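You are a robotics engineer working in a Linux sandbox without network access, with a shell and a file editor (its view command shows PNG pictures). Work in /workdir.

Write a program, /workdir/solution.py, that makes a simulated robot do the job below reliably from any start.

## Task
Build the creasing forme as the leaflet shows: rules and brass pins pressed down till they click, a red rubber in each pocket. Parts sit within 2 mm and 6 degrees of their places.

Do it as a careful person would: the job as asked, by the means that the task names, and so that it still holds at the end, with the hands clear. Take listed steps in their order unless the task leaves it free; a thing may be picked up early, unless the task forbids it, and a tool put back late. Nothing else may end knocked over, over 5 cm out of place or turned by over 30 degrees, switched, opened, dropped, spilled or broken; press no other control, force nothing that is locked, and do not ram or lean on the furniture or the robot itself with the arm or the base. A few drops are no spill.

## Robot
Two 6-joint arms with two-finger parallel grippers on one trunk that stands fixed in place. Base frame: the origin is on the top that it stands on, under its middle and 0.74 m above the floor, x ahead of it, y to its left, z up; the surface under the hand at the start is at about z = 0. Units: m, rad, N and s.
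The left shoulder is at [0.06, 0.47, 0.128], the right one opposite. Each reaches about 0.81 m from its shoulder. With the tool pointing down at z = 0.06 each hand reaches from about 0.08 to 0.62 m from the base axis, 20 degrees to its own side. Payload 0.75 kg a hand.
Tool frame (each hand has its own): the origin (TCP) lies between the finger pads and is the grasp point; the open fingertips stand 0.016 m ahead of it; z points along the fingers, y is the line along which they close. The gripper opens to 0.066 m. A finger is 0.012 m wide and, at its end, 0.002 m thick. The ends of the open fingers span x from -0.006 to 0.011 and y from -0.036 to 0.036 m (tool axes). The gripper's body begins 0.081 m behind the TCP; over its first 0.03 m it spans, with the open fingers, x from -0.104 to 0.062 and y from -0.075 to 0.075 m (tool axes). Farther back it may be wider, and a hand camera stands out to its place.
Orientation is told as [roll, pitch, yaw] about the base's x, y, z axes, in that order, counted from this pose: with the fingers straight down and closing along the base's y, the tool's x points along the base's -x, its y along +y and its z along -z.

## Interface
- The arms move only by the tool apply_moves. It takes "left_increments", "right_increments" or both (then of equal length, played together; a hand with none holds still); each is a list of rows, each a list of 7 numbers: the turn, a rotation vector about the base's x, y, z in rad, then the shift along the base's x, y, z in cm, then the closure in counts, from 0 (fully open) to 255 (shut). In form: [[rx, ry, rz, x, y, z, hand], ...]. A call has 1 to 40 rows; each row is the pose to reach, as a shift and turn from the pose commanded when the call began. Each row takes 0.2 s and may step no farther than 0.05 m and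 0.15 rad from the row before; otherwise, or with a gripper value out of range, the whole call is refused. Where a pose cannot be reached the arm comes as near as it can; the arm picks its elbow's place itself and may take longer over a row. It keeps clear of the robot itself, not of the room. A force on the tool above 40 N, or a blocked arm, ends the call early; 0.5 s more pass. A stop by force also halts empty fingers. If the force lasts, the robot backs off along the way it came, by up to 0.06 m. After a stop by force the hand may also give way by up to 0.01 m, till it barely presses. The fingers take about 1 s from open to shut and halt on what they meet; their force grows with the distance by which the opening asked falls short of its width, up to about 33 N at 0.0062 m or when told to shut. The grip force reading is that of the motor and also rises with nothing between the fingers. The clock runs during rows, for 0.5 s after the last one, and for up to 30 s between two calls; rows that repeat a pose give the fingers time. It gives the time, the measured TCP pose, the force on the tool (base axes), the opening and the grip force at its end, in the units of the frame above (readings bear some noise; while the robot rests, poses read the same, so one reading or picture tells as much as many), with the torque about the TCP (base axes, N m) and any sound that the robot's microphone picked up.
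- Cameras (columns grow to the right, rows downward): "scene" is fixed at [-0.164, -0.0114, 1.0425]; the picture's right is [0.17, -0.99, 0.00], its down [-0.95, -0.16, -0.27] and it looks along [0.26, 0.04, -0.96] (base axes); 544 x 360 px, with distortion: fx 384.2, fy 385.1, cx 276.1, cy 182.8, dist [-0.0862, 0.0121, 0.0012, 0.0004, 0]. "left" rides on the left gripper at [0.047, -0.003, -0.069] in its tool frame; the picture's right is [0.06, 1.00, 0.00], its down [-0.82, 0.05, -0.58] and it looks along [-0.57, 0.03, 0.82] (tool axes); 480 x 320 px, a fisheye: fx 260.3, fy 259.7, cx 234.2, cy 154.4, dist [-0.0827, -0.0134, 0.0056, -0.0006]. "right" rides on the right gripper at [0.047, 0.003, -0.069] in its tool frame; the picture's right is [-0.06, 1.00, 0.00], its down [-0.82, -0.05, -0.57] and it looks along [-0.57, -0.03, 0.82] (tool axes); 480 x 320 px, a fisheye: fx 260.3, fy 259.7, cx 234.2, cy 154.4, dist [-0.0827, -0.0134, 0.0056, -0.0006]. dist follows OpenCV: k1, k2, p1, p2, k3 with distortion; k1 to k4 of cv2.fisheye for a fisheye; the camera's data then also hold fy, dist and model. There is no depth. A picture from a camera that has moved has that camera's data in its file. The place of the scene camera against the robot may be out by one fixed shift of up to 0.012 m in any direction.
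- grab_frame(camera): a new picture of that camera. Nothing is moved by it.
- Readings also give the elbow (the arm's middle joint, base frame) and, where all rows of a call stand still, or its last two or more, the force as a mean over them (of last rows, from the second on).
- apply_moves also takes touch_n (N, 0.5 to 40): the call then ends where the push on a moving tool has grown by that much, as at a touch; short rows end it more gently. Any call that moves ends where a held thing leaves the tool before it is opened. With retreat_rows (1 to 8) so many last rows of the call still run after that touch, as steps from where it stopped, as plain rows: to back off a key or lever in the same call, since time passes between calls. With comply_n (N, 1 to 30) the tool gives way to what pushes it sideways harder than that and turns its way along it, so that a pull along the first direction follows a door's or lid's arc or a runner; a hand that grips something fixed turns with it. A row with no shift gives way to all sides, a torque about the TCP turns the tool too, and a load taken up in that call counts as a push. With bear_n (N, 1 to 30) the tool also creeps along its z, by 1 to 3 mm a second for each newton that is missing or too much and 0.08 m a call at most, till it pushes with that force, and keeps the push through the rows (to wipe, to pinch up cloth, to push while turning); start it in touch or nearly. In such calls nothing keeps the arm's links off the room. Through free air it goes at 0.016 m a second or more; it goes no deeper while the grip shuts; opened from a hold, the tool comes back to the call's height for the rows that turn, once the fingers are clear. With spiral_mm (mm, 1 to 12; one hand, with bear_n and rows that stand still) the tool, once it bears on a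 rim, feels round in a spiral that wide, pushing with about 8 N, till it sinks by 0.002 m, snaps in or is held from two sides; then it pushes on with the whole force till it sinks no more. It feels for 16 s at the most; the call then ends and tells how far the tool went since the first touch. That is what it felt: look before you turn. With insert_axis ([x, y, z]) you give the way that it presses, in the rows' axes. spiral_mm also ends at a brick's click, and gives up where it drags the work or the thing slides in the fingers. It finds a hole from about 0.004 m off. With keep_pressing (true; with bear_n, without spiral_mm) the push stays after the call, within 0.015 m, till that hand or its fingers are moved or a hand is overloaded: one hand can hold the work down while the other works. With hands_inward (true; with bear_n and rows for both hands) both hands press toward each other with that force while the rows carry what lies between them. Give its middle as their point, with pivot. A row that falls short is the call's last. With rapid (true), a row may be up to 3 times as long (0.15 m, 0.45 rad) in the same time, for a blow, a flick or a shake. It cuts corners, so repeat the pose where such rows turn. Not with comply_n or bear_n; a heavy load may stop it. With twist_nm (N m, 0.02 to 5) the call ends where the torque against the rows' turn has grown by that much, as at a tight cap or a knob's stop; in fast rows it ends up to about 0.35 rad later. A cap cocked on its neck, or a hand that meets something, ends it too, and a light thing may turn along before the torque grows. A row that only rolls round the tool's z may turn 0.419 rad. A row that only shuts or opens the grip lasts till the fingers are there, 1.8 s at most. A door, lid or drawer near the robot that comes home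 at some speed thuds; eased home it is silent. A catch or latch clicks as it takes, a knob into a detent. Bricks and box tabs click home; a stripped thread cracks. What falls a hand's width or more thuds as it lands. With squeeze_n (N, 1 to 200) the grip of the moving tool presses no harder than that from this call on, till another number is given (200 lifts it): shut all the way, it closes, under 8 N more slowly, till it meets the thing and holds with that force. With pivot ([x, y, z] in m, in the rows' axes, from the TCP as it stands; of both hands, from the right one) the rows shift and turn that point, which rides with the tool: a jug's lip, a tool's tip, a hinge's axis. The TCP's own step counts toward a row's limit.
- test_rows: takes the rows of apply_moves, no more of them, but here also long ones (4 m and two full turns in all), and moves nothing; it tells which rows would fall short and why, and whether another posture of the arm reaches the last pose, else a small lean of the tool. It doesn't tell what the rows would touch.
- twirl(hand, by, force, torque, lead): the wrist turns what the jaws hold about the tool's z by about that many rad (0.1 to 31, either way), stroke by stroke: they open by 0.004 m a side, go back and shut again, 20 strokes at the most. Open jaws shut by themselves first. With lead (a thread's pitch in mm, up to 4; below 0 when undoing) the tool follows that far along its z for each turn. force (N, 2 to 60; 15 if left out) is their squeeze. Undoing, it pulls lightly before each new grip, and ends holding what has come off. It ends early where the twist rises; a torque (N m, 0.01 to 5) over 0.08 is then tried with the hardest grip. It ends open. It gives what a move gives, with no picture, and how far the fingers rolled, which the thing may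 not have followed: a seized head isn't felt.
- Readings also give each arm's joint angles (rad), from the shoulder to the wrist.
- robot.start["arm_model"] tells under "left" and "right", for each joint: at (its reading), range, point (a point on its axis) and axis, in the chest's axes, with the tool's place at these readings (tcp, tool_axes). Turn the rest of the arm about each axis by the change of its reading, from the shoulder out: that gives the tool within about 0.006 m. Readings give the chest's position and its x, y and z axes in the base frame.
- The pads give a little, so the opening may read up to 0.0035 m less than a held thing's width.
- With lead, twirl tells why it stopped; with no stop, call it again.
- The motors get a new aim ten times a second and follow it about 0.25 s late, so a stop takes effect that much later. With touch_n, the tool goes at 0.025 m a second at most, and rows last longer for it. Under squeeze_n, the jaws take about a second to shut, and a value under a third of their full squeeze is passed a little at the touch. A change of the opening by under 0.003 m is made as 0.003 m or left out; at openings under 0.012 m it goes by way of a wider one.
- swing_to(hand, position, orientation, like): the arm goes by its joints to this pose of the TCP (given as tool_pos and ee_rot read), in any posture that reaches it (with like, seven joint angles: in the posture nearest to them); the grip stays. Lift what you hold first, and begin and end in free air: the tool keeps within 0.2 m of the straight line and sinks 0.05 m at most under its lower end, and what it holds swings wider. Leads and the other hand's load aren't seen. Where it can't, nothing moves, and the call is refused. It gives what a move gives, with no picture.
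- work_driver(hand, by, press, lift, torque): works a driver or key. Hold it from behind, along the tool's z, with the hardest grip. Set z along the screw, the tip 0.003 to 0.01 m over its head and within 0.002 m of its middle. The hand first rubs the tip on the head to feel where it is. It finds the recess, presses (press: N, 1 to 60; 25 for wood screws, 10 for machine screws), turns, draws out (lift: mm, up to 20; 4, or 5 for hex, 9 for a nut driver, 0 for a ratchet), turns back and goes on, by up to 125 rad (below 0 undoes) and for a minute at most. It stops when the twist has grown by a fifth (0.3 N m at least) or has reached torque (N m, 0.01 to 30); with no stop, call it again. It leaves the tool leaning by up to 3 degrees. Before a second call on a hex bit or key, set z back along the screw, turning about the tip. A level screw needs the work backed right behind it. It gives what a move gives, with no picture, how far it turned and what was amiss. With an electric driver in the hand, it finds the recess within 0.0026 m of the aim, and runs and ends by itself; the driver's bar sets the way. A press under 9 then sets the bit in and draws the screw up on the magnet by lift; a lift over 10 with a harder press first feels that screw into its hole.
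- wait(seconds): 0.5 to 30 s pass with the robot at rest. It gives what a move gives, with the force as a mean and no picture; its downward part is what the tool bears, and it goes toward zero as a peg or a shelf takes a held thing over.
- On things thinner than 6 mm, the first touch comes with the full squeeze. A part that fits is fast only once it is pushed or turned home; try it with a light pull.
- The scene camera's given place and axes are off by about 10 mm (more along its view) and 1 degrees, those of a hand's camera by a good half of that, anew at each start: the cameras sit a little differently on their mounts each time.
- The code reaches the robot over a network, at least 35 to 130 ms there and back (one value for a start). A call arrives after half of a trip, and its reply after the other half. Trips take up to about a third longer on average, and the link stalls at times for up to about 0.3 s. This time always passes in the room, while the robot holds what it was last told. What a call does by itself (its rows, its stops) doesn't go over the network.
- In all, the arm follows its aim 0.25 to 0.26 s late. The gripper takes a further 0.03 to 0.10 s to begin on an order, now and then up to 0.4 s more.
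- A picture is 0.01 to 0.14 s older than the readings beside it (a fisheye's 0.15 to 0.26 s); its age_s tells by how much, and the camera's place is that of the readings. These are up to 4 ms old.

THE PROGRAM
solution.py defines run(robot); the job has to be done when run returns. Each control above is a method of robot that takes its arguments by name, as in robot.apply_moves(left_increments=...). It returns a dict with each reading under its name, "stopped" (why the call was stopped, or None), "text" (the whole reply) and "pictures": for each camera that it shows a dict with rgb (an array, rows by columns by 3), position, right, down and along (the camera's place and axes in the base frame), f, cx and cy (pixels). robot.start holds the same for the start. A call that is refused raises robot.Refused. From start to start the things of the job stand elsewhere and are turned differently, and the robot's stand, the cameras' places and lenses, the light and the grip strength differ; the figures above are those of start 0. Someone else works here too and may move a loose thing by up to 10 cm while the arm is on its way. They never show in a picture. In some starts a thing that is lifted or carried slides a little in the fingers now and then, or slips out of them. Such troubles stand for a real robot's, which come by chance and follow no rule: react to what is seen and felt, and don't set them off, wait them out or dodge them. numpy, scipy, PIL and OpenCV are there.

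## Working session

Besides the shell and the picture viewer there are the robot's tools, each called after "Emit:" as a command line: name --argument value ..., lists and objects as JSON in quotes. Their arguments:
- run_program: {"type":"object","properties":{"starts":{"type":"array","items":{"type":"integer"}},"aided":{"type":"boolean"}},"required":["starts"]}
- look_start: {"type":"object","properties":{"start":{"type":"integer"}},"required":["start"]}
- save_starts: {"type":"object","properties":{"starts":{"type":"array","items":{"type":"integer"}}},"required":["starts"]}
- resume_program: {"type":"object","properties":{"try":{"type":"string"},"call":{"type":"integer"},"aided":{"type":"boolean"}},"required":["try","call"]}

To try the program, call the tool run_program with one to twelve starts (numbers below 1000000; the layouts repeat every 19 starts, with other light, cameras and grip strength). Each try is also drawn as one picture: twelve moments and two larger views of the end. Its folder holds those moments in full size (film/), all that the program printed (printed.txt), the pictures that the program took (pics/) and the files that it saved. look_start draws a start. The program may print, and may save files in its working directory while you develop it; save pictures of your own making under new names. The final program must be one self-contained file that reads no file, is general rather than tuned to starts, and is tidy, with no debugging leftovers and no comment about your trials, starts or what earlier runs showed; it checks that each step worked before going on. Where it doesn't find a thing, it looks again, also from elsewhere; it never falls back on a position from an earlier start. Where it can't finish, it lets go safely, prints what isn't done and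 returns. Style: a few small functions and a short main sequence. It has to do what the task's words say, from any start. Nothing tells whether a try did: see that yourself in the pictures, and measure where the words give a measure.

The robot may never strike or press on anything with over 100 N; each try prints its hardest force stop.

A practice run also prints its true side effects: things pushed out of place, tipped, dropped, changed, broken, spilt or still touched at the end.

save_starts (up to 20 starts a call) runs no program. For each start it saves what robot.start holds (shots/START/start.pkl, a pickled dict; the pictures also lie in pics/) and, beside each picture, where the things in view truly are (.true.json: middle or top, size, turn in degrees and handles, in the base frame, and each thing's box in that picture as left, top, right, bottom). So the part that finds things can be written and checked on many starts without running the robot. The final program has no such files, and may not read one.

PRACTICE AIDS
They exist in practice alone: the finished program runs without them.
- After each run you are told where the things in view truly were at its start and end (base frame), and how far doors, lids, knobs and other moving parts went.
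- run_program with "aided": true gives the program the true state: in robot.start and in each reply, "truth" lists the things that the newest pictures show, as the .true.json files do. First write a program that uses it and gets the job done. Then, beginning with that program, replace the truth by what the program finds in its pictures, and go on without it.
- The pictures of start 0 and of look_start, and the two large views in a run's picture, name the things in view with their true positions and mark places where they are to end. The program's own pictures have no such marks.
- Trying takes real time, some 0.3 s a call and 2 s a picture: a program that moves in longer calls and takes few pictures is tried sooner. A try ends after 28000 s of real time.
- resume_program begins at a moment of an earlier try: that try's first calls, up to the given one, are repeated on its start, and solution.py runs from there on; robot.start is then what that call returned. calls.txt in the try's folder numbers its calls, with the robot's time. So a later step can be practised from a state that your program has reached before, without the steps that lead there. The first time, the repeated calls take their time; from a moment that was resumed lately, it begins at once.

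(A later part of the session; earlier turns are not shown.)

```bash
cd /workdir; cat dev/e15.py; cat dev/harness.py; cat dev/mk.sh dev/o.sh; cat runs/025*/out.txt | grep '^T' | head -100 | cut -c1-230
```

```text
STAGES = [np.array(s) for s in (
 [(-3, -1.5, 2, 1, 1, 0, 0, 0), (-3, -1.5, 0, 1, 1, 0, 0, 0), (-3, -1.3, -1.3, 1, 1, 0, 0, -0.4), (-3, -0.6, -1.8, 1, 1, 0, 0.3, -0.8), (-3, 0.2, -2, 1, 1, 0, 0.7, -1), (-3, 0.8, -2, 1, 1, 0, 1.0, -1)],
 [(-3, 1, -2.2, .75, 1, 0, 1.1, -1), (-3, 1, -2.4, .5, 1, 0, 1.1, -1), (-3, 1, -2.7, .3, 1, 0, 1.0, -1), (-3, .7, -3.0, .15, 1, 0, .7, -.8), (-3, .3, -3.3, 0, 1, 0, .3, -.6)],
 [(-1.5, 0, -3.5, 0, 1, .3, 0, -.3), (0, 0, -3.5, 0, 1, .8, 0, -.3), (1.2, 0, -3.5, 0, 1, 1.2, 0, -.3)],
 [(1.4, 0, -3.5, 0, .7, 1.3, 0, -.3), (1.4, 0, -3.7, 0, .45, 1.3, 0, -.5), (1.2, 0, -4.0, 0, .2, 1.2, 0, -.8), (0.5, 0, -5.0, 0, 0, .5, 0, -1.2)])]
def trial(arm, forme, mouth, way, roll):
    kind = arm.load; frame = forme.pose[arm] @ mouth
    rad = unit((frame[:3, 3] - arm.shoulder) * [1, 1, 0]) @ frame[:3, :2]
    signs = np.r_[np.where(rad > 0, 1, -1) * way, 1]
    corner = kind.size / 2 * signs * [1, 1, 0]; pitch = {LONG: 5, MEDIUM: 7, SHORT: 10}[kind]
    def where(step):
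        return tool_for(arm, mouth @ pose((0, signs[0] * pitch * DEG * step[4], 0), corner + step[:3] * signs * MM) @ pose((-signs[1] * roll * DEG * step[3], 0, 0)) @ at(*-corner))
    q = arm.solve(at(z=12 * MM) @ forme.pose[arm] @ where(STAGES[0][0]), arm.want)
    if q is None or q[2] < 0.8: return
    q2 = arm.joints[2]
    miss = approach(arm, forme, where(STAGES[0][0]), (12, 6, 1.5))
    out = []
    for stage in STAGES:
        frame = forme.pose[arm] @ mouth; Ts = [forme.pose[arm] @ where(s) for s in stage]
        arm.follow(Ts, [wrench_at(T, apply(frame, corner * s[3:5].max()), frame[:3, :3] @ (s[5:] * signs)) for T, s in zip(Ts, stage)])
        sight(arm, forme)
        c = (apply(foot_of(arm, forme.pose[arm] @ mouth), corner) - corner) * signs * 1000
        t = truth_near(arm).split(' t')
        out.append('%5.1f %4.1f %4.1f t%-2s' % (*c, t[1].split()[0] if len(t) > 1 else '?'))
        if abs(c[1]) > 2.5 or c[0] > 4: break
    ok = len(out) == 4 and c[2] < -2.5 and abs(c[0]) < 1.8
    say('T', 'OK' if ok else 'XX', kind.name[0], 'r%d' % roll, 'way %2d %2d' % tuple(way), 'rad %.1f' % abs(rad[1]), 'q %.1f' % q2, 'mz %4.1f' % (miss[5] * 1000), ' | '.join(out))
def run(robot):
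    robot = spy(robot)
    arms = [Arm(robot, side) for side in ('left', 'right')]
    arms[0].other, arms[1].other = arms[::-1]
    forme, racks = make_boards()
    find_forme(arms, forme)
    for kind in RULES:
        m = plan(arms, forme, find_source(arms, forme, racks, kind), kind)[0]; arm = m.arm
        pick(arm, m.source, m.seat, m.turn, m.grip)
        seat, turn = m.target, m.target_turn
        mouth = seat.pose @ at(yaw=turn)
        aside = at(y=3 * MM * np.sign(mouth[:3, 3] @ mouth[:3, 1] + 1e-6)); above = mouth @ aside @ aside @ aside @ at(z=22 * MM)
        arm.travel(forme.pose[arm] @ tool_for(arm, above @ at(z=13 * MM)))
        check_hold(arm, sight(arm, forme, wide=True), False)
        for roll in (18, 12):
            for way in ((-1, -1), (1, 1), (1, -1), (-1, 1)):
                try:
                    arm.go(forme.pose[arm] @ tool_for(arm, above)); sight(arm, forme)
                    tamp(arm, forme, mouth @ aside); arm.rise(22 * MM)
                    arm.go(forme.pose[arm] @ tool_for(arm, above))
                    check_hold(arm, sight(arm, forme), True)
                    trial(arm, forme, mouth, np.array(way), roll)
                except Trouble as trouble:
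                    say('T !!', kind.name[0], roll, way, trouble)
                    if not holds(arm): return
                arm.rise(28 * MM)
        place(arm, forme, seat, turn, True)


import pickle as _pk, time as _tm
_OUT = open('out.txt', 'w')
def say(*a):
    with np.printoptions(precision=2, suppress=True, linewidth=220): print(*a, file=_OUT, flush=True)
def show(v): return np.r_[np.degrees(v[:3]), np.array(v[3:]) * 1000]
class Spy:
    def __init__(s, robot):
        s._r = robot; s.start = robot.start; s.Refused = robot.Refused; s.f = open('calls.pkl', 'wb'); s.n = 0
        _pk.dump(('start', {}, robot.start), s.f)
    def __getattr__(s, name):
        def call(**kw):
            r = getattr(s._r, name)(**kw); s.n += 1; _pk.dump((name, kw, r), s.f); s.f.flush(); return r
        return call
def note(**kw):
    kw = {k: (dict(v._asdict()) if hasattr(v, '_asdict') else v) for k, v in kw.items()}
    _pk.dump(('note', kw, None), SPY[0].f); SPY[0].f.flush()
SPY = []
def spy(robot):
    SPY.append(Spy(robot)); return SPY[0]

def checkpoint(arms, boards, **more):
    st = dict(n=SPY[0].n + BASE[0], arms=[{k: v for k, v in a.__dict__.items() if k not in ('robot', 'reply', 'other', 'load')} | dict(load=a.load and a.load.name) for a in arms],
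              boards=[dict(pose={a.side: T for a, T in b.pose.items()}, full=[s.full for s in b.seats]) for b in boards], more=more)
    note(what='checkpoint', state=st); say('checkpoint', st['n'])
BASE = [0]
def restore(robot):
    import base64
    st = _pk.loads(base64.b64decode(STATE)); BASE[0] = st['n']
    arms = []
    for d in st['arms']:
        a = Arm.__new__(Arm); a.failed_at = []; a.turned = d['want']; a.__dict__.update(d); a.robot = robot; a.reply = {}; arms.append(a)
        a.load = {k.name: k for k in RULES + [PIN, RUBBER]}.get(d['load'])
    arms[0].other, arms[1].other = arms[1], arms[0]
    forme, racks = make_boards()
    for b, d in zip([forme] + racks, st['boards']):
        b.pose = {a: d['pose'][a.side] for a in arms if a.side in d['pose']}
        for s, f in zip(b.seats, d['full']): s.full = f
    return arms, forme, racks, st['more']
def truth_near(arm, p=None):
    T = [t for t in arm.reply.get('truth', []) if 'holder' not in t['name']]
    if not T: return ''
    p = arm.tool[:3, 3] - [0, 0, .02] if p is None else p
    t = min(T, key=lambda t: np.linalg.norm(t['centre'] - p))
    if np.linalg.norm(t['centre'] - p) > .03: return '-'
    return '%s %s y%d t%d %s dz%.1f' % (t['name'][:6], t['centre'], t['yaw'], t['tilt'], t['foot_top_z'], 1000 * (arm.tool[2, 3] - t['centre'][2]))
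def brief(arm):
    return ' | '.join(l for l in arm.reply['text'].split('\n') if not l.startswith(('left_', 'right_', 'chest', 'left joints', 'right joints', 'truth', 'clock', 'stops so far')))
def truth_all(arm, kind):
    return [(t['centre'], t['yaw'], t['tilt'], t['foot_top_z']) for t in arm.reply.get('truth', []) if kind.name.split()[0] in t['name'] and 'holder' not in t['name']]
def final_truth(arms):
    T = arms[0].robot.grab_frame(camera='scene').get('truth', [])
    return ' '.join('%s:%d/%d' % (t['name'][:2], t['foot_top_z'][1] * 1000, t['tilt']) for t in T if 'holder' not in t['name'])
#!/bin/bash
cd /workdir; cat src/*.py dev/harness.py "$@" > solution.py; python3 -c "import ast;ast.parse(open('solution.py').read())"
#!/bin/bash
# o.sh RUN [cols]
for d in /workdir/runs/$1*; do echo "== $d"; grep -v '^      ' $d/out.txt | grep -v -e '^checkpoint' -e 'heard: snap$' | cut -c1-${2:-170}; done
T OK l r18 way -1 -1 rad 1.0 q 1.3 mz -3.9  -4.1  1.7 -0.4 t18 |  -5.7  1.1 -1.2 t4  |  -0.4 -0.3 -3.3 t3  |   0.3 -0.2 -2.6 t0 
T XX l r18 way  1  1 rad 1.0 q 1.3 mz  0.2  -4.2  0.4 -2.8 t19 |  -2.5  1.4 -0.0 t5  |   0.7  0.0 -0.1 t5  |   5.6 -0.8  0.3 t0 
T XX l r18 way  1 -1 rad 1.0 q 1.3 mz -1.3  -2.6  2.4 -0.2 t18 |  -2.6  1.8 -1.2 t3  |   6.4  3.0 -1.8 t2 
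T OK l r18 way -1  1 rad 1.0 q 1.3 mz  0.9  -2.3 -0.3 -3.1 t19 |  -2.2  0.3 -3.0 t5  |   0.0  0.1 -2.7 t4  |   0.4  0.1 -3.7 t0 
T OK l r12 way -1 -1 rad 1.0 q 1.3 mz -1.6  -5.4  1.5 -0.6 t13 |  -5.2  1.0 -0.6 t5  |  -0.2 -0.2 -4.4 t4  |   0.5  0.1 -3.6 t0 
T XX l r12 way  1  1 rad 1.0 q 1.3 mz -0.6  -4.5  0.6 -2.3 t14 |  -4.8  0.8 -1.8 t5  |  -0.1  0.0 -1.8 t4  |   0.2  0.0 -2.4 t0 
T XX l r12 way  1 -1 rad 1.0 q 1.3 mz -0.7  -0.7  1.9 -0.2 t13 |  -0.5  2.9 -0.6 t4 
T OK l r12 way -1  1 rad 1.0 q 1.3 mz  0.4  -3.3 -0.1 -3.3 t13 |  -4.1  0.2 -2.1 t5  |   0.0  0.3 -2.5 t5  |   0.3  0.0 -5.8 t0 
T OK m r18 way -1 -1 rad 0.1 q 1.1 mz -0.6  -2.7 -0.1 -2.4 t20 |  -2.3  0.3 -5.3 t7  |   0.1 -0.2 -2.7 t8  |   0.6 -0.3 -3.0 t2 
T XX m r18 way  1  1 rad 0.1 q 1.1 mz  1.1  -5.2 12.8 -1.9 t18
T OK m r18 way  1 -1 rad 0.1 q 1.1 mz -1.3  -3.9 -0.1 -3.0 t19 |  -3.9  0.5 -5.0 t6  |  -0.5 -0.0 -5.1 t6  |   0.2 -0.1 -6.2 t1 
T XX m r18 way -1  1 rad 0.1 q 1.1 mz -1.3  -2.2  0.7 -1.1 t20 |  -2.4  4.4 -0.1 t7 
T OK m r12 way -1 -1 rad 0.1 q 1.1 mz -0.8  -3.2  0.2 -1.9 t15 |  -2.7  0.2 -3.8 t7  |  -0.3  0.1 -2.9 t8  |   0.3 -0.1 -5.3 t1 
T OK m r12 way  1  1 rad 0.1 q 1.1 mz  0.3  -3.4 -0.1 -3.9 t14 |  -3.3  0.3 -3.8 t7  |  -0.1 -0.3 -2.5 t7  |   0.2 -0.1 -5.7 t0 
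T XX m r12 way  1 -1 rad 0.1 q 1.1 mz -0.5  -2.9  7.8 -0.4 t14
T OK m r12 way -1  1 rad 0.1 q 1.1 mz  0.5  -2.8 -0.0 -3.4 t14 |  -3.1  0.3 -3.6 t7  |  -0.7 -0.0 -4.5 t7  |   0.2 -0.2 -5.4 t1 
T OK s r18 way -1 -1 rad 0.3 q 0.6 mz  0.2  -3.1  0.1 -1.6 t21 |  -4.0  0.3 -5.0 t9  |  -0.8 -0.2 -4.7 t10 |   0.3 -0.2 -6.1 t0 
T XX s r18 way -1  1 rad 0.3 q 0.6 mz -0.7  -3.4  0.8 -0.9 t21 |  -3.8  6.3 -0.1 t10
T OK s r12 way -1 -1 rad 0.3 q 0.7 mz  0.2  -2.6 -0.3 -4.4 t14 |  -2.3  0.3 -5.1 t6  |  -1.6 -0.0 -4.4 t7  |  -0.5 -0.1 -3.2 t2 
T OK s r12 way -1  1 rad 0.3 q 0.7 mz  0.6  -2.0 -0.2 -3.1 t16 |  -2.9  0.3 -3.3 t10 |  -0.5 -0.1 -3.6 t10 |   0.2  0.2 -4.1 t0 
T XX l r18 way -1 -1 rad 1.0 q 1.0 mz  0.9  -3.4  3.4 -0.5 t18
T OK l r18 way  1 -1 rad 1.0 q 1.0 mz -0.9  -3.7  0.8 -1.4 t19 |  -2.0  1.1 -1.2 t1  |  -1.5 -0.2 -2.7 t1  |  -1.1 -0.4 -2.6 t5 
T OK l r12 way -1 -1 rad 1.0 q 1.0 mz -0.8  -3.7  0.9 -1.5 t13 |  -4.1  0.2 -3.2 t2  |  -0.4  0.1 -3.3 t3  |   0.7  0.0 -3.5 t1 
T OK l r12 way  1 -1 rad 1.0 q 1.0 mz  0.9  -3.6  0.2 -3.1 t14 |  -2.5  0.5 -3.9 t5  |  -0.2 -0.2 -4.1 t5  |   0.3  0.2 -7.1 t1 
T OK m r18 way -1 -1 rad 0.3 q 1.1 mz  0.6  -2.8  0.2 -1.4 t20 |  -2.9  0.2 -4.2 t7  |  -0.5 -0.4 -4.1 t7  |   0.5 -0.4 -5.0 t1 
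T OK m r18 way  1 -1 rad 0.3 q 1.1 mz -1.2  -2.0  0.2 -2.3 t19 |  -2.5  0.5 -2.9 t7  |  -0.2  0.1 -3.8 t7  |   0.4  0.2 -4.7 t0 
T OK m r18 way -1  1 rad 0.3 q 1.1 mz -0.6  -2.8  0.1 -2.2 t19 |  -2.5  0.4 -3.2 t6  |  -0.6 -0.1 -4.0 t7  |   0.5  0.1 -4.0 t2 
T OK m r12 way -1 -1 rad 0.3 q 1.1 mz  1.2  -4.4  0.1 -2.6 t15 |  -3.9  0.3 -4.5 t7  |  -0.7 -0.3 -6.2 t7  |   0.4 -0.3 -8.5 t1 
T XX m r12 way  1  1 rad 0.3 q 1.1 mz  2.8  -6.6 10.6 -3.1 t12
T OK m r12 way  1 -1 rad 0.3 q 1.1 mz -0.4  -2.6  0.6 -2.7 t14 |  -2.7  0.4 -3.9 t6  |  -0.7 -0.1 -4.5 t6  |  -0.1 -0.2 -6.0 t1 
T OK m r12 way -1  1 rad 0.3 q 1.1 mz  0.2  -2.2  0.3 -2.0 t14 |  -2.8  0.5 -2.7 t7  |  -0.4  0.2 -4.0 t8  |   0.8  0.2 -4.7 t3 
T OK s r18 way -1 -1 rad 0.3 q 1.0 mz -0.8  -3.9  0.0 -1.3 t21 |  -4.4  0.3 -1.1 t10 |  -0.5 -0.2 -3.3 t10 |   0.3  0.1 -5.2 t1 
T XX s r18 way  1 -1 rad 0.3 q 1.0 mz -0.2  -2.2  0.8 -1.1 t21 |  -0.9  6.7 -0.1 t9 
T XX s r18 way -1  1 rad 0.3 q 1.1 mz  0.3  -2.9  0.4 -1.2 t21 |  -0.6  4.9 -0.2 t10
T OK s r12 way -1 -1 rad 0.3 q 1.1 mz  1.5  -5.3 -1.0  3.6 t13 |  -5.1 -0.1  1.7 t4  |  -1.2 -0.3  0.6 t5  |  -1.0 -0.2 -2.8 t3 
T OK s r12 way  1 -1 rad 0.3 q 1.1 mz  0.3  -4.0 -0.0 -3.5 t15 |  -4.6  0.4 -3.1 t9  |  -0.3  0.3 -3.5 t9  |  -0.1  0.3 -6.0 t0 
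T OK s r12 way -1  1 rad 0.3 q 1.1 mz -0.4  -2.6 -0.2 -3.1 t16 |  -3.2  0.2 -4.8 t10 |  -0.6 -0.1 -4.5 t11 |   0.4 -0.0 -5.4 t1 
T OK l r18 way -1 -1 rad 1.0 q 1.0 mz  0.0  -3.7  0.8 -1.9 t18 |  -4.9  0.9 -1.6 t3  |  -0.7 -0.2 -4.3 t3  |  -0.3 -0.2 -6.3 t3 
T OK l r18 way  1 -1 rad 1.0 q 1.0 mz  0.0  -2.9 -0.1 -2.1 t?  |  -0.6 -0.1 -2.0 t4  |  -0.4 -0.7 -3.1 t?  |  -0.0 -0.5 -5.6 t1 
T OK l r12 way -1 -1 rad 1.0 q 1.0 mz  1.6  -3.0  0.8 -1.6 t13 |  -2.6  0.2 -4.1 t5  |  -0.4 -0.1 -6.8 t5  |   0.7 -0.1 -5.2 t2 
T OK l r12 way  1 -1 rad 1.0 q 1.0 mz  1.0  -3.7 -0.1 -3.5 t?  |  -3.4  0.1 -3.8 t?  |  -0.1 -0.1 -4.0 t6  |   0.3  0.1 -5.2 t1 
T OK m r18 way -1 -1 rad 0.3 q 0.9 mz -0.1  -2.7  0.1 -2.1 t20 |  -0.8  0.2 -5.6 t7  |  -0.3 -0.2 -4.8 t8  |   1.0 -0.2 -5.6 t3 
T XX m r18 way  1 -1 rad 0.3 q 0.9 mz -1.0  -2.9  0.5 -2.1 t20 |  -2.2  2.9  0.1 t7 
T XX m r18 way -1  1 rad 0.3 q 0.9 mz  3.2  -3.4  1.5 -0.7 t19 |  -2.3  5.9 -0.2 t7 
T OK m r12 way -1 -1 rad 0.3 q 0.9 mz  0.8  -2.9 -0.1 -3.4 t15 |  -2.3  0.2 -5.8 t7  |  -0.7  0.0 -6.0 t7  |   1.0  0.1 -5.0 t4 
T OK m r12 way  1 -1 rad 0.3 q 0.9 mz -0.0  -2.9  0.3 -3.4 t13 |  -3.8  0.4 -5.5 t5  |  -0.7 -0.1 -4.4 t6  |  -0.4  0.4 -8.4 t2 
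T XX m r12 way -1  1 rad 0.3 q 0.9 mz -1.0  -1.3  7.7 -0.3 t13
T XX l r18 way -1 -1 rad 1.0 q 0.9 mz -0.7  -4.3  2.5 -0.6 t18
T OK l r18 way  1 -1 rad 1.0 q 0.9 mz -1.1  -1.6  1.9 -0.3 t18 |  -0.4 -0.0 -2.6 t5  |  -0.4 -0.2 -3.2 t5  |  -0.1 -0.2 -3.2 t0 
T OK l r12 way -1 -1 rad 1.0 q 0.9 mz  0.1  -2.2  0.3 -2.3 t13 |  -3.2  0.1 -5.2 t4  |  -0.4 -0.1 -6.5 t4  |   0.5 -0.0 -7.4 t0 
T XX l r12 way  1 -1 rad 1.0 q 1.0 mz -1.1  -2.6  1.6  0.6 t12 |  -2.7 -0.3 -1.3 t5  |  13.5  2.8 -0.0 t4 
T XX m r18 way -1 -1 rad 0.3 q 1.1 mz -0.5  -3.4  0.9 -1.0 t20 |  -3.8  6.4 -0.3 t7 
T OK m r18 way  1 -1 rad 0.3 q 1.1 mz  0.7  -4.4 -0.3 -3.2 t19 |  -5.7  0.4 -5.5 t7  |  -0.4  0.3 -5.8 t7  |  -0.1  0.3 -5.8 t0 
T OK m r18 way -1  1 rad 0.3 q 1.1 mz  0.2  -1.5  0.1 -2.4 t20 |  -2.4  0.5 -2.8 t8  |  -0.1  0.3 -2.5 t8  |   0.3  0.3 -3.1 t1 
T OK m r12 way -1 -1 rad 0.3 q 1.1 mz  0.4  -3.8  0.4 -1.5 t15 |  -0.6  0.2 -5.8 t8  |   0.2 -0.3 -3.8 t9  |   0.5 -0.4 -6.1 t3 
T XX m r12 way  1  1 rad 0.3 q 1.1 mz  1.1  -6.8 10.1 -3.3 t12
T XX m r12 way  1 -1 rad 0.3 q 1.2 mz  1.2  -2.4  0.2 -3.4 t13 |  -0.9  8.6 -2.3 t4 
T OK m r12 way -1  1 rad 0.3 q 1.2 mz  1.1  -1.3  0.2 -2.5 t15 |  -3.6  0.5 -2.5 t8  |   0.1  0.3 -2.1 t9  |   0.6  0.2 -4.7 t2 
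T OK s r18 way -1 -1 rad 0.3 q 1.1 mz  0.2  -2.2  0.3 -1.4 t21 |  -1.0  0.3 -4.8 t10 |   0.5 -0.2 -1.9 t13 |   1.3 -0.2 -3.2 t5 
T XX s r18 way  1 -1 rad 0.3 q 1.1 mz -1.1  -1.6  8.4 -1.2 t19
T XX s r18 way -1  1 rad 0.3 q 1.1 mz -1.5  -0.3  9.1 -0.3 t20
T OK s r12 way -1 -1 rad 0.3 q 1.1 mz  0.2  -2.0 -2.5 -0.6 t16 |  -1.0  0.2 -4.5 t8  |  -0.9 -0.2 -4.5 t9  |   1.0 -0.3 -4.9 t3 
T OK s r12 way  1 -1 rad 0.3 q 1.1 mz  2.8  -3.6 -0.1 -3.5 t16 |  -3.8  0.4 -2.8 t10 |  -0.3  0.2 -3.4 t10 |   0.3  0.2 -3.4 t0 
T XX s r12 way -1  1 rad 0.3 q 1.1 mz -1.3  -3.1  0.5 -1.1 t16 |  -2.1  5.3 -0.1 t10
T OK l r18 way -1 -1 rad 1.0 q 1.1 mz -0.3  -4.9  0.8 -1.0 t18 |  -5.2  0.3 -2.8 t4  |  -0.3 -0.3 -3.7 t4  |   0.5 -0.1 -5.6 t1 
T XX l r18 way  1 -1 rad 1.0 q 1.1 mz -0.5  -4.7 -0.6 -2.7 t18 |  -1.4  0.6  0.2 t5  |  -0.4 -0.4 -1.9 t4  |  -0.2 -0.0 -1.9 t1 
T OK l r12 way -1 -1 rad 1.0 q 1.1 mz -0.2  -5.9 -0.7 -1.3 t13 |  -5.9 -0.0 -5.3 t4  |  -0.4 -0.5 -6.1 t4  |   0.1 -0.2 -6.7 t2 
T OK l r12 way  1 -1 rad 1.0 q 1.1 mz  1.2  -4.5  0.3 -2.4 t14 |  -4.2  0.2 -5.2 t5  |  -0.3 -0.0 -4.9 t5  |   0.2  0.1 -4.0 t1 
T !! m 18 (-1, -1) the arm fell short
T XX m r18 way -1  1 rad 0.0 q 1.0 mz -1.0  -1.5  0.2 -1.8 t19 |  -2.5  3.2 -0.7 t6 
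T !! m 12 (-1, -1) the arm fell short
T XX m r12 way  1 -1 rad 0.0 q 1.0 mz  1.3  -2.4  0.9 -1.0 t14 |   0.5  2.6  2.5 t6 
T XX m r12 way -1  1 rad 0.0 q 1.0 mz  1.0  -3.7  0.9 -1.0 t14 |  -5.9  3.5 -0.2 t7 
T OK s r18 way -1 -1 rad 0.4 q 1.7 mz  1.0  -3.4  0.2 -1.6 t21 |  -2.9  0.3 -5.6 t10 |  -0.4 -0.2 -4.0 t11 |   0.7 -0.0 -5.5 t2 
T OK s r18 way  1  1 rad 0.4 q 1.7 mz  1.0  -4.1  0.2 -1.5 t21 |  -2.8  0.2 -4.7 t10 |  -0.5 -0.2 -4.1 t10 |   0.2 -0.2 -7.7 t1 
T XX s r18 way  1 -1 rad 0.4 q 1.7 mz  1.8  -2.7  0.8 -1.0 t22 |  -2.2  5.4 -0.3 t9 
T OK s r18 way -1  1 rad 0.4 q 1.7 mz -0.6  -2.2  0.4 -1.3 t21 |  -3.6  0.3 -2.5 t10 |  -0.3  0.3 -3.3 t11 |   0.4 -0.0 -4.4 t1 
T OK s r12 way -1 -1 rad 0.4 q 1.7 mz -1.4  -4.9 -2.2 -0.4 t17 |  -1.6 -0.0 -5.2 t9  |  -0.8 -0.3 -5.0 t9  |   0.4 -0.3 -5.5 t1 
T OK s r12 way  1  1 rad 0.4 q 1.7 mz -0.2  -4.7  0.6 -1.2 t17 |  -2.3  0.3 -3.0 t10 |  -0.5 -0.2 -3.3 t10 |   0.1 -0.3 -6.9 t0 
T OK s r12 way  1 -1 rad 0.4 q 1.7 mz  0.6  -2.7  0.6 -1.2 t16 |  -3.0  0.3 -5.5 t10 |  -0.8  0.2 -5.0 t10 |   0.1 -0.1 -8.2 t0 
T OK s r12 way -1  1 rad 0.4 q 1.7 mz -1.5  -1.5  0.3 -1.4 t15 |  -3.1  0.8 -0.7 t9  |  -0.2 -0.1 -2.6 t10 |   0.3 -0.2 -4.7 t0 
T OK l r18 way -1 -1 rad 1.0 q 1.0 mz  1.2  -3.2  0.3 -1.9 t19 |  -3.1  0.3 -3.2 t5  |  -0.1 -0.1 -3.6 t5  |   0.2  0.0 -5.1 t0 
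T XX l r18 way  1 -1 rad 1.0 q 1.0 mz  1.3  -2.5  2.1 -1.7 t18 |  -0.3  1.8 -1.8 t2  |  11.4  1.8 -2.5 t0 
T OK l r12 way -1 -1 rad 1.0 q 1.0 mz -1.1  -4.3  0.7 -1.2 t13 |  -4.3  0.1 -4.4 t5  |   0.8 -0.3 -6.8 t5  |   1.5 -0.1 -6.5 t0 
T XX l r12 way  1 -1 rad 1.0 q 1.0 mz -1.0  -1.7  0.9 -1.7 t13 |  -1.4  1.4 -1.3 t3  |  14.5  2.2 -2.4 t1 
T XX m r18 way -1 -1 rad 0.1 q 1.9 mz  0.2  -2.9  0.2 -1.4 t20 |  -3.6  3.3  0.5 t8 
T OK m r18 way  1  1 rad 0.1 q 1.9 mz -0.8  -3.4  0.1 -2.3 t20 |  -2.7  0.2 -2.8 t7  |  -0.5  0.1 -4.9 t7  |   0.3 -0.0 -5.0 t0 
T !! m 18 (1, -1) the arm fell short
T OK m r18 way -1  1 rad 0.1 q 1.9 mz -0.9  -1.8  0.2 -2.0 t20 |  -2.3  0.4 -2.4 t7  |   0.0 -0.2 -1.5 t8  |   0.1 -0.2 -4.0 t1 
T OK m r12 way -1 -1 rad 0.1 q 1.9 mz  0.7  -1.9 -0.0 -2.9 t16 |  -2.1  0.4 -1.4 t11 |   1.3 -0.0 -3.1 t11 |   1.6 -0.1 -5.4 t4 
T XX m r12 way  1  1 rad 0.1 q 1.9 mz -1.3  -4.3  7.7 -3.3 t12
T !! m 12 (1, -1) the arm fell short
T OK m r12 way -1  1 rad 0.1 q 1.9 mz -3.0  -3.0  0.5 -1.7 t14 |  -3.0  0.5 -1.3 t8  |   0.4  0.2 -1.3 t8  |   0.2 -0.2 -4.3 t1 
T !! s 18 (-1, -1) the arm fell short
T XX s r18 way  1  1 rad 0.1 q 1.3 mz  1.1  -4.2 10.0 -0.4 t20
T OK s r18 way  1 -1 rad 0.1 q 1.3 mz  0.7  -3.1  0.2 -2.3 t21 |  -3.3  0.4 -4.8 t10 |  -0.6  0.0 -4.4 t10 |   0.1  0.0 -5.7 t0 
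T OK s r18 way -1  1 rad 0.1 q 1.3 mz  0.2  -2.8 -0.1 -2.3 t21 |  -3.0  0.3 -2.8 t10 |  -0.5 -0.0 -3.9 t10 |   0.3  0.0 -5.8 t0 
T OK s r12 way -1 -1 rad 0.1 q 1.3 mz  0.2  -2.7 -0.0 -2.2 t16 |  -2.3  0.3 -4.2 t10 |  -0.1 -0.3 -2.3 t11 |   0.3 -0.1 -4.9 t1 
T XX s r12 way  1  1 rad 0.1 q 1.3 mz  0.9  -3.5  0.6 -1.0 t16 |  -2.7  4.8 -0.2 t9 
T XX s r12 way  1 -1 rad 0.1 q 1.3 mz -1.0  -1.8 11.0 -0.4 t14
```

```bash
cd /workdir; cat runs/025*/out.txt | grep '^T [OX]' | awk '{k=$3" "$4" "$6" "$7; n[k]++; if($2=="OK") o[k]++} END{for(k in n) print k, o[k]+0 "/" n[k]}' | sort; for d in runs/025*; do echo $d; grep -v '^      ' $d/out.txt | grep -v '^T' | grep -e 'enter' -e pushed -e placed -e 'pick' | cut -c1-200; done
```

```text
l r12 -1 -1 6/6
l r12 -1 1 1/1
l r12 1 -1 3/6
l r12 1 1 0/1
l r18 -1 -1 4/6
l r18 -1 1 1/1
l r18 1 -1 3/6
l r18 1 1 0/1
m r12 -1 -1 5/5
m r12 -1 1 4/6
m r12 1 -1 2/5
m r12 1 1 1/4
m r18 -1 -1 3/5
m r18 -1 1 3/6
m r18 1 -1 3/4
m r18 1 1 1/2
s r12 -1 -1 5/5
s r12 -1 1 4/5
s r12 1 -1 3/4
s r12 1 1 1/2
s r18 -1 -1 4/4
s r18 -1 1 2/5
s r18 1 -1 1/4
s r18 1 1 1/2
runs/025_start1
  pick long rule [ 0.34  0.01 -0.42 -0.49  0.1   0.06] opening 0.0016
runs/025_start12
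  pick long rule [ 0.3  -0.2  -0.1  -0.31 -0.57  0.06] opening 0.0015
  enter 0 4 q2 1.43 miss [ 1.08 -0.5   0.18] foot [ 0.44 -0.51  0.42 -0.07 -0.13 -2.42] long c [0.175, 0.0, 0.026] y90 t0 [0.014, 0.038] dz18.8
  pushed 5.5 sunk 11.2 snap long c [0.175, 0.0, 0.017] y90 t0 [0.005, 0.028] dz19.4
  placed snap long c [0.175, 0.0, 0.017] y90 t0 [0.005, 0.028] dz64.4
  pick medium rule [ 0.45  0.49 -0.83  0.14 -0.89 -0.23] opening 0.0015
  enter 0 4 q2 1.12 miss [ 0.5  -0.59 -0.08] foot [ 0.08 -0.44  0.05  1.67 -2.04 -0.05] medium [0.126, -0.133, 0.032] y90 t8 [0.017, 0.048] dz19.9
  pushed 9.8 sunk 8.4  medium [0.128, -0.129, 0.024] y90 t7 [0.009, 0.039] dz19.0
  enter 1 4 q2 1.11 miss [-0.15  0.22  0.05] foot [-0.19 -0.37 -0.14  3.28 -2.6  -0.05] medium [0.125, -0.134, 0.031] y90 t5 [0.017, 0.045] dz18.9
  pushed 5.9 sunk 0.5  medium [0.129, -0.131, 0.031] y90 t5 [0.017, 0.045] dz19.1
  enter 2 4 q2 1.14 miss [-0.17  0.57 -0.69] foot [ 0.38 -0.2   0.31 -1.93  5.3  -1.49] medium [0.133, -0.128, 0.029] y90 t1 [0.017, 0.041] dz19.6
  pushed 9.8 sunk 1.8  medium [0.132, -0.13, 0.029] y90 t0 [0.017, 0.04] dz19.3
  enter 3 4 q2 1.13 miss [ 0.25  0.91 -0.79] foot [-0.08 -0.4   0.05  0.17 -0.03 -2.99] medium [0.128, -0.13, 0.026] y90 t1 [0.014, 0.038] dz19.2
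  pushed 23.3 sunk 10.6  medium [0.128, -0.13, 0.018] y90 t1 [0.006, 0.03] dz19.3
  placed  medium [0.128, -0.13, 0.018] y90 t0 [0.006, 0.03] dz63.4
  pick short rule [ 0.07  0.21  0.13 -0.05  1.02  0.48] opening 0.0015
  enter 0 3 q2 0.77 miss [ 0.47 -0.24  0.52] foot [-0.23 -1.22 -0.49  4.86 -5.02  1.24] short  [0.217, -0.085, 0.03] y90 t3 [0.017, 0.042] dz18.3
  pushed 5.9 sunk -0.4  short  [0.221, -0.081, 0.029] y90 t1 [0.017, 0.041] dz18.7
  enter 1 3 q2 0.75 miss [ 0.53  0.02 -1.85] foot [ 0.77  0.04  0.63 -0.8   7.39  0.07] short  [0.229, -0.079, 0.029] y91 t1 [0.017, 0.041] dz19.5
  pushed 5.9 sunk -0.0  short  [0.224, -0.081, 0.029] y90 t0 [0.017, 0.04] dz18.2
  enter 2 3 q2 0.76 miss [-0.1   0.21  0.9 ] foot [ 0.13  0.12  0.29 -2.03  2.    0.13] short  [0.224, -0.078, 0.029] y90 t1 [0.017, 0.041] dz19.0
  pushed 5.9 sunk 0.5  short  [0.222, -0.079, 0.028] y90 t1 [0.016, 0.04] dz18.8
  enter 3 3 q2 0.77 miss [ 0.7   0.12 -3.54] foot [ 0.02 -0.64 -0.04  2.69 -1.49  0.07] short  [0.221, -0.083, 0.029] y90 t1 [0.017, 0.041] dz18.7
  pushed 5.9 sunk 0.7  short  [0.222, -0.079, 0.028] y90 t0 [0.016, 0.04] dz19.0
  enter 4 3 q2 0.79 miss [ 1.06 -0.21 -0.35] foot [ 0.74  0.05  0.51 -3.71  6.45  0.12] short  [0.228, -0.076, 0.029] y91 t1 [0.017, 0.041] dz18.7
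  pushed 5.9 sunk -0.0  short  [0.225, -0.078, 0.029] y90 t1 [0.017, 0.04] dz18.9
  enter 5 3 q2 0.78 miss [ 0.12 -1.3   0.63] foot [ 0.48 -0.23  0.3   0.28  2.07  0.04] short  [0.224, -0.08, 0.029] y90 t0 [0.017, 0.041] dz18.3
  pushed 5.9 sunk -0.0  short  [0.221, -0.082, 0.029] y90 t0 [0.017, 0.041] dz18.5
  enter 6 3 q2 0.78 miss [-0.38  0.92 -0.69] foot [-0.07 -0.88 -0.4   3.08 -3.02  0.13] short  [0.219, -0.083, 0.029] y90 t1 [0.017, 0.041] dz18.6
  pushed 9.2 sunk 12.5 snap short  [0.222, -0.08, 0.017] y90 t0 [0.005, 0.028] dz17.7
  placed snap short  [0.222, -0.08, 0.017] y90 t0 [0.005, 0.028] dz63.2
runs/025_start15
  pick long rule [ 0.14  0.14 -0.22  0.34  0.41  0.07] opening 0.0016
  enter 0 3 q2 1.10 miss [-0.34  0.68  0.89] foot [-0.16 -0.43  0.23  2.33 -0.14 -2.48] long c [0.176, -0.05, 0.027] y90 t6 [0.011, 0.042] dz22.2
  pushed 9.8 sunk 5.7  long c [0.174, -0.05, 0.023] y90 t9 [0.005, 0.04] dz22.7
  enter 1 3 q2 1.11 miss [0.48 0.6  0.89] foot [-0.69  0.41 -0.33 -1.36 -0.52 -0.58] long c [0.174, -0.05, 0.028] y90 t1 [0.016, 0.041] dz22.3
  pushed 5.5 sunk 12.5 snap long c [0.175, -0.05, 0.017] y90 t0 [0.005, 0.029] dz21.9
  placed snap long c [0.175, -0.05, 0.017] y90 t0 [0.005, 0.028] dz64.7
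  pick medium rule [ 0.    0.15  0.09  0.66 -0.95 -0.56] opening 0.0016
  enter 0 4 q2 1.20 miss [ 0.14 -0.53  0.56] foot [-0.18 -0.86  0.47  3.65  3.41  0.53] medium [0.257, 0.085, 0.032] y-90 t8 [0.017, 0.047] dz21.2
  pushed 9.8 sunk 7.4  medium [0.26, 0.079, 0.024] y-90 t6 [0.009, 0.038] dz21.0
  enter 1 4 q2 1.19 miss [ 0.46  0.41 -1.75] foot [ 0.15 -0.62  0.46  3.55  2.48  0.22] medium [0.258, 0.084, 0.031] y-90 t5 [0.017, 0.045] dz20.4
  pushed 23.3 sunk 11.5  medium [0.26, 0.08, 0.02] y-90 t3 [0.007, 0.033] dz20.6
  placed  medium [0.26, 0.08, 0.018] y-90 t0 [0.006, 0.03] dz67.2
  pick short rule [-0.24 -0.05 -0.02 -0.69 -0.07 -0.41] opening 0.0016
  enter 0 4 q2 1.14 miss [ 0.62  0.42 -0.89] foot [-0.43 -0.9  -0.01  2.06 -0.26  0.41] short  [0.222, 0.033, 0.028] y-90 t3 [0.016, 0.04] dz17.5
  pushed 5.9 sunk -0.4  short  [0.222, 0.032, 0.028] y-90 t3 [0.016, 0.04] dz17.5
  enter 1 4 q2 1.14 miss [-0.61 -0.76  0.78] foot [ 0.35 -0.85  0.4   4.59  4.33  0.46] short  [0.218, 0.034, 0.03] y-90 t3 [0.017, 0.042] dz16.4
  pushed 5.9 sunk -0.3  short  [0.221, 0.03, 0.029] y-90 t2 [0.017, 0.042] dz17.5
  enter 2 4 q2 1.16 miss [ 1.02 -0.12 -0.32] foot [-0.8   0.03 -0.62 -3.59 -7.31 -0.06] short  [0.229, 0.026, 0.029] y-91 t1 [0.017, 0.04] dz16.6
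  pushed 5.9 sunk 0.1  short  [0.225, 0.029, 0.029] y-90 t0 [0.017, 0.04] dz16.1
  enter 3 4 q2 1.15 miss [0.34 0.82 0.47] foot [-0.45  0.21 -0.38 -2.29 -3.47  0.14] short  [0.225, 0.027, 0.029] y-90 t1 [0.017, 0.041] dz16.5
  pushed 5.9 sunk 0.0  short  [0.224, 0.03, 0.029] y-90 t0 [0.017, 0.04] dz16.3
  enter 4 4 q2 1.13 miss [ 0.34  0.74 -0.02] foot [-0.07 -0.92  0.31  5.7   4.17  0.45] short  [0.218, 0.035, 0.029] y-90 t2 [0.017, 0.042] dz17.1
  pushed 5.9 sunk -0.1  short  [0.22, 0.029, 0.029] y-90 t1 [0.017, 0.041] dz15.9
  enter 5 4 q2 1.13 miss [-0.23  0.13 -0.24] foot [ 0.24 -0.48  0.31  3.58  4.66  0.22] short  [0.217, 0.033, 0.029] y-90 t1 [0.017, 0.041] dz15.8
  pushed 5.9 sunk -0.4  short  [0.221, 0.029, 0.029] y-90 t0 [0.017, 0.041] dz16.4
  enter 6 4 q2 1.15 miss [-0.07  0.59 -0.47] foot [-0.57 -0.24 -0.53 -2.   -5.32 -0.06] short  [0.227, 0.028, 0.029] y-91 t0 [0.017, 0.04] dz15.9
  pushed 5.9 sunk 0.1  short  [0.225, 0.03, 0.029] y-90 t0 [0.017, 0.04] dz16.5
  enter 7 4 q2 1.15 miss [1.45 0.56 0.25] foot [-0.27 -0.07  0.12  0.18 -0.07 -5.71] short  [0.222, 0.03, 0.023] y-90 t0 [0.011, 0.035] dz16.1
  pushed 23.3 sunk 9.6  short  [0.222, 0.03, 0.019] y-90 t0 [0.007, 0.031] dz16.7
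  placed  short  [0.222, 0.03, 0.018] y-90 t0 [0.006, 0.03] dz63.3
runs/025_start17
  pick long rule [-0.49  0.06 -0.02  0.16  0.07 -0.65] opening 0.0016
  enter 0 3 q2 1.10 miss [ 0.12 -0.14 -0.18] foot [-0.63 -1.02  0.66  9.58  1.02  0.73] long c [0.186, -0.049, 0.029] y-89 t0 [0.017, 0.04] dz18.3
  pushed 5.9 sunk -0.6  long c [0.18, -0.049, 0.029] y-89 t0 [0.017, 0.04] dz18.9
  enter 1 3 q2 1.10 miss [ 0.39 -0.42  1.26] foot [ -0.77   1.18  -0.53 -11.12  -2.88  -0.09] long c [0.166, -0.053, 0.029] y-90 t0 [0.017, 0.04] dz17.3
  pushed 23.3 sunk 11.6  long c [0.175, -0.05, 0.017] y-90 t0 [0.005, 0.029] dz18.3
  placed snap long c [0.175, -0.05, 0.017] y-90 t0 [0.005, 0.028] dz63.7
  pick medium rule [-0.01 -0.13 -0.06  0.13  0.03  0.14] opening 0.0016
  enter 0 3 q2 1.01 miss [-0.5  -0.    0.09] foot [-0.16 -1.05  0.1   4.99  5.1   1.75] medium [0.255, 0.085, 0.031] y-90 t4 [0.017, 0.044] dz19.4
  pushed 5.9 sunk -1.4  medium [0.257, 0.082, 0.03] y-90 t4 [0.017, 0.044] dz20.9
  enter 1 3 q2 1.02 miss [0.54 0.31 0.14] foot [-0.53 -0.22 -0.3  -2.67 -6.29  0.05] medium [0.266, 0.077, 0.029] y-91 t1 [0.017, 0.041] dz19.1
  pushed 5.9 sunk 0.1  medium [0.263, 0.079, 0.029] y-91 t0 [0.017, 0.04] dz19.6
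  enter 2 3 q2 1.00 miss [ 0.42 -0.12 -0.73] foot [-0.47  0.36  0.22 -1.66 -0.24 -2.94] medium [0.26, 0.078, 0.026] y-90 t7 [0.011, 0.041] dz20.2
  pushed 9.8 sunk 3.5  medium [0.26, 0.079, 0.025] y-90 t7 [0.01, 0.04] dz20.3
  enter 3 3 q2 1.00 miss [-0.81 -0.12  0.81] foot [ 0.36 -0.66  0.82  3.7   5.33 -0.6 ] medium [0.255, 0.082, 0.029] y-89 t1 [0.017, 0.041] dz19.8
  pushed 9.8 sunk 2.8  medium [0.26, 0.077, 0.027] y-90 t4 [0.013, 0.041] dz18.3
  enter 4 3 q2 1.00 miss [-0.35 -0.1   1.25] foot [-0.62  0.18 -0.55 -3.68 -7.27 -0.15] medium [0.267, 0.076, 0.029] y-91 t1 [0.017, 0.04] dz17.3
  pushed 5.9 sunk 0.0  medium [0.264, 0.078, 0.029] y-91 t1 [0.017, 0.04] dz17.8
  enter 5 3 q2 1.00 miss [ 0.06 -0.44  1.11] foot [-0.52  0.09 -0.05 -1.96 -0.26 -2.67] medium [0.26, 0.077, 0.026] y-90 t6 [0.012, 0.041] dz17.9
  pushed 9.8 sunk 7.6  medium [0.26, 0.08, 0.022] y-90 t13 [0.005, 0.04] dz17.9
  enter 6 3 q2 0.97 miss [ 0.8   0.67 -0.61] foot [ 0.17 -0.63  0.18  3.93  4.43 -0.8 ] medium [0.256, 0.083, 0.029] y-90 t0 [0.017, 0.04] dz16.6
  pushed 9.8 sunk 1.3  medium [0.259, 0.078, 0.028] y-90 t1 [0.016, 0.04] dz16.1
  enter 7 3 q2 0.99 miss [-0.31  1.03  0.6 ] foot [-0.82 -0.29 -0.26 -2.41 -5.77 -0.12] medium [0.266, 0.077, 0.029] y-91 t1 [0.017, 0.04] dz14.8
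  pushed 5.9 sunk -0.1  medium [0.262, 0.079, 0.029] y-91 t1 [0.017, 0.041] dz16.5
runs/025_start2
  pick long rule [ 0.09 -0.04 -0.14  0.45 -0.62 -0.54] opening 0.0017
  enter 0 2 q2 1.05 miss [-0.52  0.47 -1.52] foot [-0.13 -0.98  0.27  9.92  0.31  0.07] long c [0.185, -0.05, 0.029] y-89 t0 [0.017, 0.04] dz17.0
  pushed 5.9 sunk -0.9  long c [0.176, -0.051, 0.029] y-90 t1 [0.017, 0.042] dz17.8
  enter 1 2 q2 1.06 miss [-0.34 -0.24 -0.31] foot [ -0.68   1.3   -0.93 -12.25  -3.33  -0.19] long c [0.163, -0.053, 0.029] y-91 t0 [0.017, 0.04] dz16.9
  pushed 5.9 sunk 0.4  long c [0.173, -0.051, 0.029] y-90 t0 [0.017, 0.04] dz16.9
  enter 2 2 q2 1.06 miss [-0.61  0.17 -1.6 ] foot [-0.54 -1.51  0.42 12.97  0.12 -1.13] long c [0.188, -0.05, 0.028] y-89 t2 [0.015, 0.041] dz16.7
  pushed 9.8 sunk 6.7  long c [0.178, -0.05, 0.023] y-90 t9 [0.005, 0.041] dz15.8
  enter 3 2 q2 1.05 miss [ 0.1  -0.6  -0.82] foot [ 0.55  0.32 -0.02 -0.33 -0.32 -5.79] long c [0.175, -0.05, 0.023] y-90 t1 [0.011, 0.035] dz16.1
  pushed 23.3 sunk 11.0  long c [0.175, -0.05, 0.018] y-90 t0 [0.006, 0.03] dz15.6
  placed  long c [0.175, -0.05, 0.018] y-90 t0 [0.006, 0.03] dz59.9
  pick medium rule [ 0.83 -0.    0.3   0.42 -0.92 -0.42] opening 0.0017
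  enter 0 4 q2 1.20 miss [-0.48 -0.16 -0.12] foot [ 0.16 -0.36  0.38  3.66  4.1   0.2 ] medium [0.256, 0.084, 0.031] y-90 t5 [0.017, 0.045] dz20.8
  pushed 5.9 sunk 0.1  medium [0.259, 0.08, 0.031] y-90 t5 [0.017, 0.045] dz20.5
  enter 1 4 q2 1.21 miss [-0.13 -0.07  0.47] foot [ 0.1  -0.56 -0.19  2.74  1.95  0.18] medium [0.258, 0.083, 0.03] y-90 t4 [0.017, 0.044] dz21.1
  pushed 14.9 sunk 13.4 snap medium [0.26, 0.08, 0.017] y-90 t0 [0.005, 0.029] dz19.7
  placed snap medium [0.26, 0.08, 0.017] y-90 t0 [0.005, 0.028] dz65.1
  pick short rule [ 0.12  0.11 -0.1  -0.22  0.51  0.34] opening 0.0017
  enter 0 4 q2 1.14 miss [ 0.32  0.52 -0.25] foot [ 0.23 -0.1   0.28  0.46  0.17 -4.73] short  [0.222, 0.03, 0.024] y-90 t0 [0.012, 0.036] dz19.2
  pushed 5.5 sunk 11.9 snap short  [0.222, 0.03, 0.017] y-90 t0 [0.005, 0.028] dz19.2
  placed snap short  [0.222, 0.03, 0.017] y-90 t0 [0.005, 0.028] dz64.3
runs/025_start3
  pick long rule [-0.05  0.46 -0.59  0.36  0.56 -1.47] opening 0.0016
  enter 0 4 q2 1.18 miss [-1.63 -0.69 -2.74] foot [ 0.06 -0.42  0.1  -0.19 -0.19 -3.73] long c [0.175, 0.04, 0.024] y-90 t1 [0.012, 0.036] dz17.0
  pushed 23.3 sunk 9.5  long c [0.175, 0.04, 0.018] y-90 t1 [0.006, 0.03] dz16.6
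  placed  long c [0.175, 0.04, 0.018] y-90 t0 [0.006, 0.03] dz60.9
  pick medium rule [ 0.14 -0.33  0.03 -0.17 -0.64 -0.4 ] opening 0.0016
  enter 0 4 q2 1.05 miss [-0.24  0.36  0.03] foot [-0.56 -0.63 -0.11  3.52 -0.   -1.68] medium [0.09, -0.034, 0.027] y90 t4 [0.014, 0.041] dz18.7
  pushed 9.8 sunk 8.2  medium [0.09, -0.03, 0.022] y90 t13 [0.005, 0.04] dz16.8
  enter 1 4 q2 1.09 miss [-0.53 -0.03  0.67] foot [ 0.01 -0.49 -0.09  1.34 -0.25 -5.25] medium [0.09, -0.032, 0.027] y90 t5 [0.013, 0.04] dz15.5
  pushed 24.6 sunk 10.3  medium [0.09, -0.031, 0.023] y90 t14 [0.005, 0.04] dz14.3
  placed  medium [0.09, -0.029, 0.022] y90 t13 [0.005, 0.04] dz57.5
  pick short rule [ 0.24  0.11 -0.04 -0.03  0.13  0.12] opening 0.0016
  enter 0 4 q2 1.77 miss [ 0.65  0.41 -0.58] foot [ 0.14 -1.   -0.09  6.79 -1.51  0.91] short  [0.22, 0.113, 0.029] y90 t2 [0.017, 0.041] dz19.7
  pushed 5.9 sunk -0.1  short  [0.221, 0.12, 0.028] y90 t1 [0.017, 0.04] dz20.3
  enter 1 4 q2 1.78 miss [ 0.17  0.14 -0.43] foot [-0.08 -0.92 -0.38  5.25 -3.18  0.25] short  [0.219, 0.115, 0.029] y90 t1 [0.017, 0.041] dz19.6
  pushed 5.9 sunk 0.1  short  [0.221, 0.12, 0.029] y90 t0 [0.017, 0.04] dz19.1
  enter 2 4 q2 1.79 miss [-0.97  0.88 -0.21] foot [ 0.11  0.05  0.02  0.01 -0.23 -5.21] short  [0.222, 0.12, 0.024] y90 t1 [0.012, 0.035] dz18.9
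  pushed 9.2 sunk 11.8 snap short  [0.222, 0.12, 0.017] y90 t0 [0.005, 0.029] dz19.3
  placed snap short  [0.222, 0.12, 0.017] y90 t0 [0.005, 0.028] dz59.4
runs/025_start5
  pick long rule [ 0.61 -0.35  0.13 -0.74  0.21 -1.29] opening 0.0018
runs/025_start8
  pick long rule [-0.42  0.01 -0.02 -0.43 -0.81  0.11] opening 0.0016
  enter 0 3 q2 1.09 miss [-0.01 -0.77 -0.28] foot [-0.19 -1.13  0.54 11.8   1.27  0.99] long c [0.188, -0.049, 0.029] y-90 t0 [0.017, 0.04] dz19.0
  pushed 9.8 sunk 5.5  long c [0.179, -0.05, 0.023] y-90 t9 [0.005, 0.041] dz18.0
  enter 1 3 q2 1.08 miss [-0.2  -0.39 -1.41] foot [-0.41  0.98 -0.5  -9.36 -2.73  0.43] long c [0.167, -0.053, 0.029] y-90 t1 [0.017, 0.041] dz17.8
  pushed 5.9 sunk 1.1  long c [0.174, -0.05, 0.028] y-90 t1 [0.015, 0.04] dz17.7
  enter 2 3 q2 1.09 miss [-0.79  0.22  0.44] foot [ 0.2   0.63 -0.12 -1.64 -0.24 -6.2 ] long c [0.175, -0.05, 0.022] y-90 t1 [0.01, 0.035] dz18.5
  pushed 23.3 sunk 11.5  long c [0.175, -0.05, 0.017] y-90 t0 [0.006, 0.029] dz18.2
  placed  long c [0.175, -0.05, 0.018] y-90 t0 [0.006, 0.03] dz61.2
  pick medium rule [-0.2  -0.19  0.2   1.07 -0.12 -1.17] opening 0.0016
  enter 0 4 q2 1.92 miss [-0.13  0.25 -0.34] foot [ 0.09  0.31 -0.22 -0.43 -0.02 -4.74] medium [0.09, -0.02, 0.025] y-90 t2 [0.012, 0.037] dz19.9
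  pushed 5.5 sunk 12.7 snap medium [0.09, -0.02, 0.017] y-90 t1 [0.005, 0.029] dz19.9
  placed snap medium [0.09, -0.02, 0.017] y-90 t0 [0.005, 0.028] dz64.6
  pick short rule [ 0.15  0.03 -0.14  0.26  0.74 -0.42] opening 0.0016
  enter 0 4 q2 1.29 miss [-0.98  0.2  -0.58] foot [ 0.04 -0.78  0.29  2.55  2.65  1.26] short  [0.125, 0.033, 0.029] y-90 t2 [0.017, 0.041] dz18.9
  pushed 5.9 sunk -1.1  short  [0.127, 0.03, 0.029] y-90 t1 [0.017, 0.041] dz18.8
  enter 1 4 q2 1.30 miss [-0.49 -0.84  0.36] foot [ 0.29 -0.27  0.04  0.76  0.56 -0.53] short  [0.128, 0.031, 0.028] y-90 t1 [0.016, 0.04] dz18.1
  pushed 5.5 sunk 12.1 snap short  [0.128, 0.03, 0.017] y-90 t0 [0.005, 0.029] dz18.4
  placed snap short  [0.128, 0.03, 0.017] y-90 t0 [0.005, 0.028] dz62.9
```

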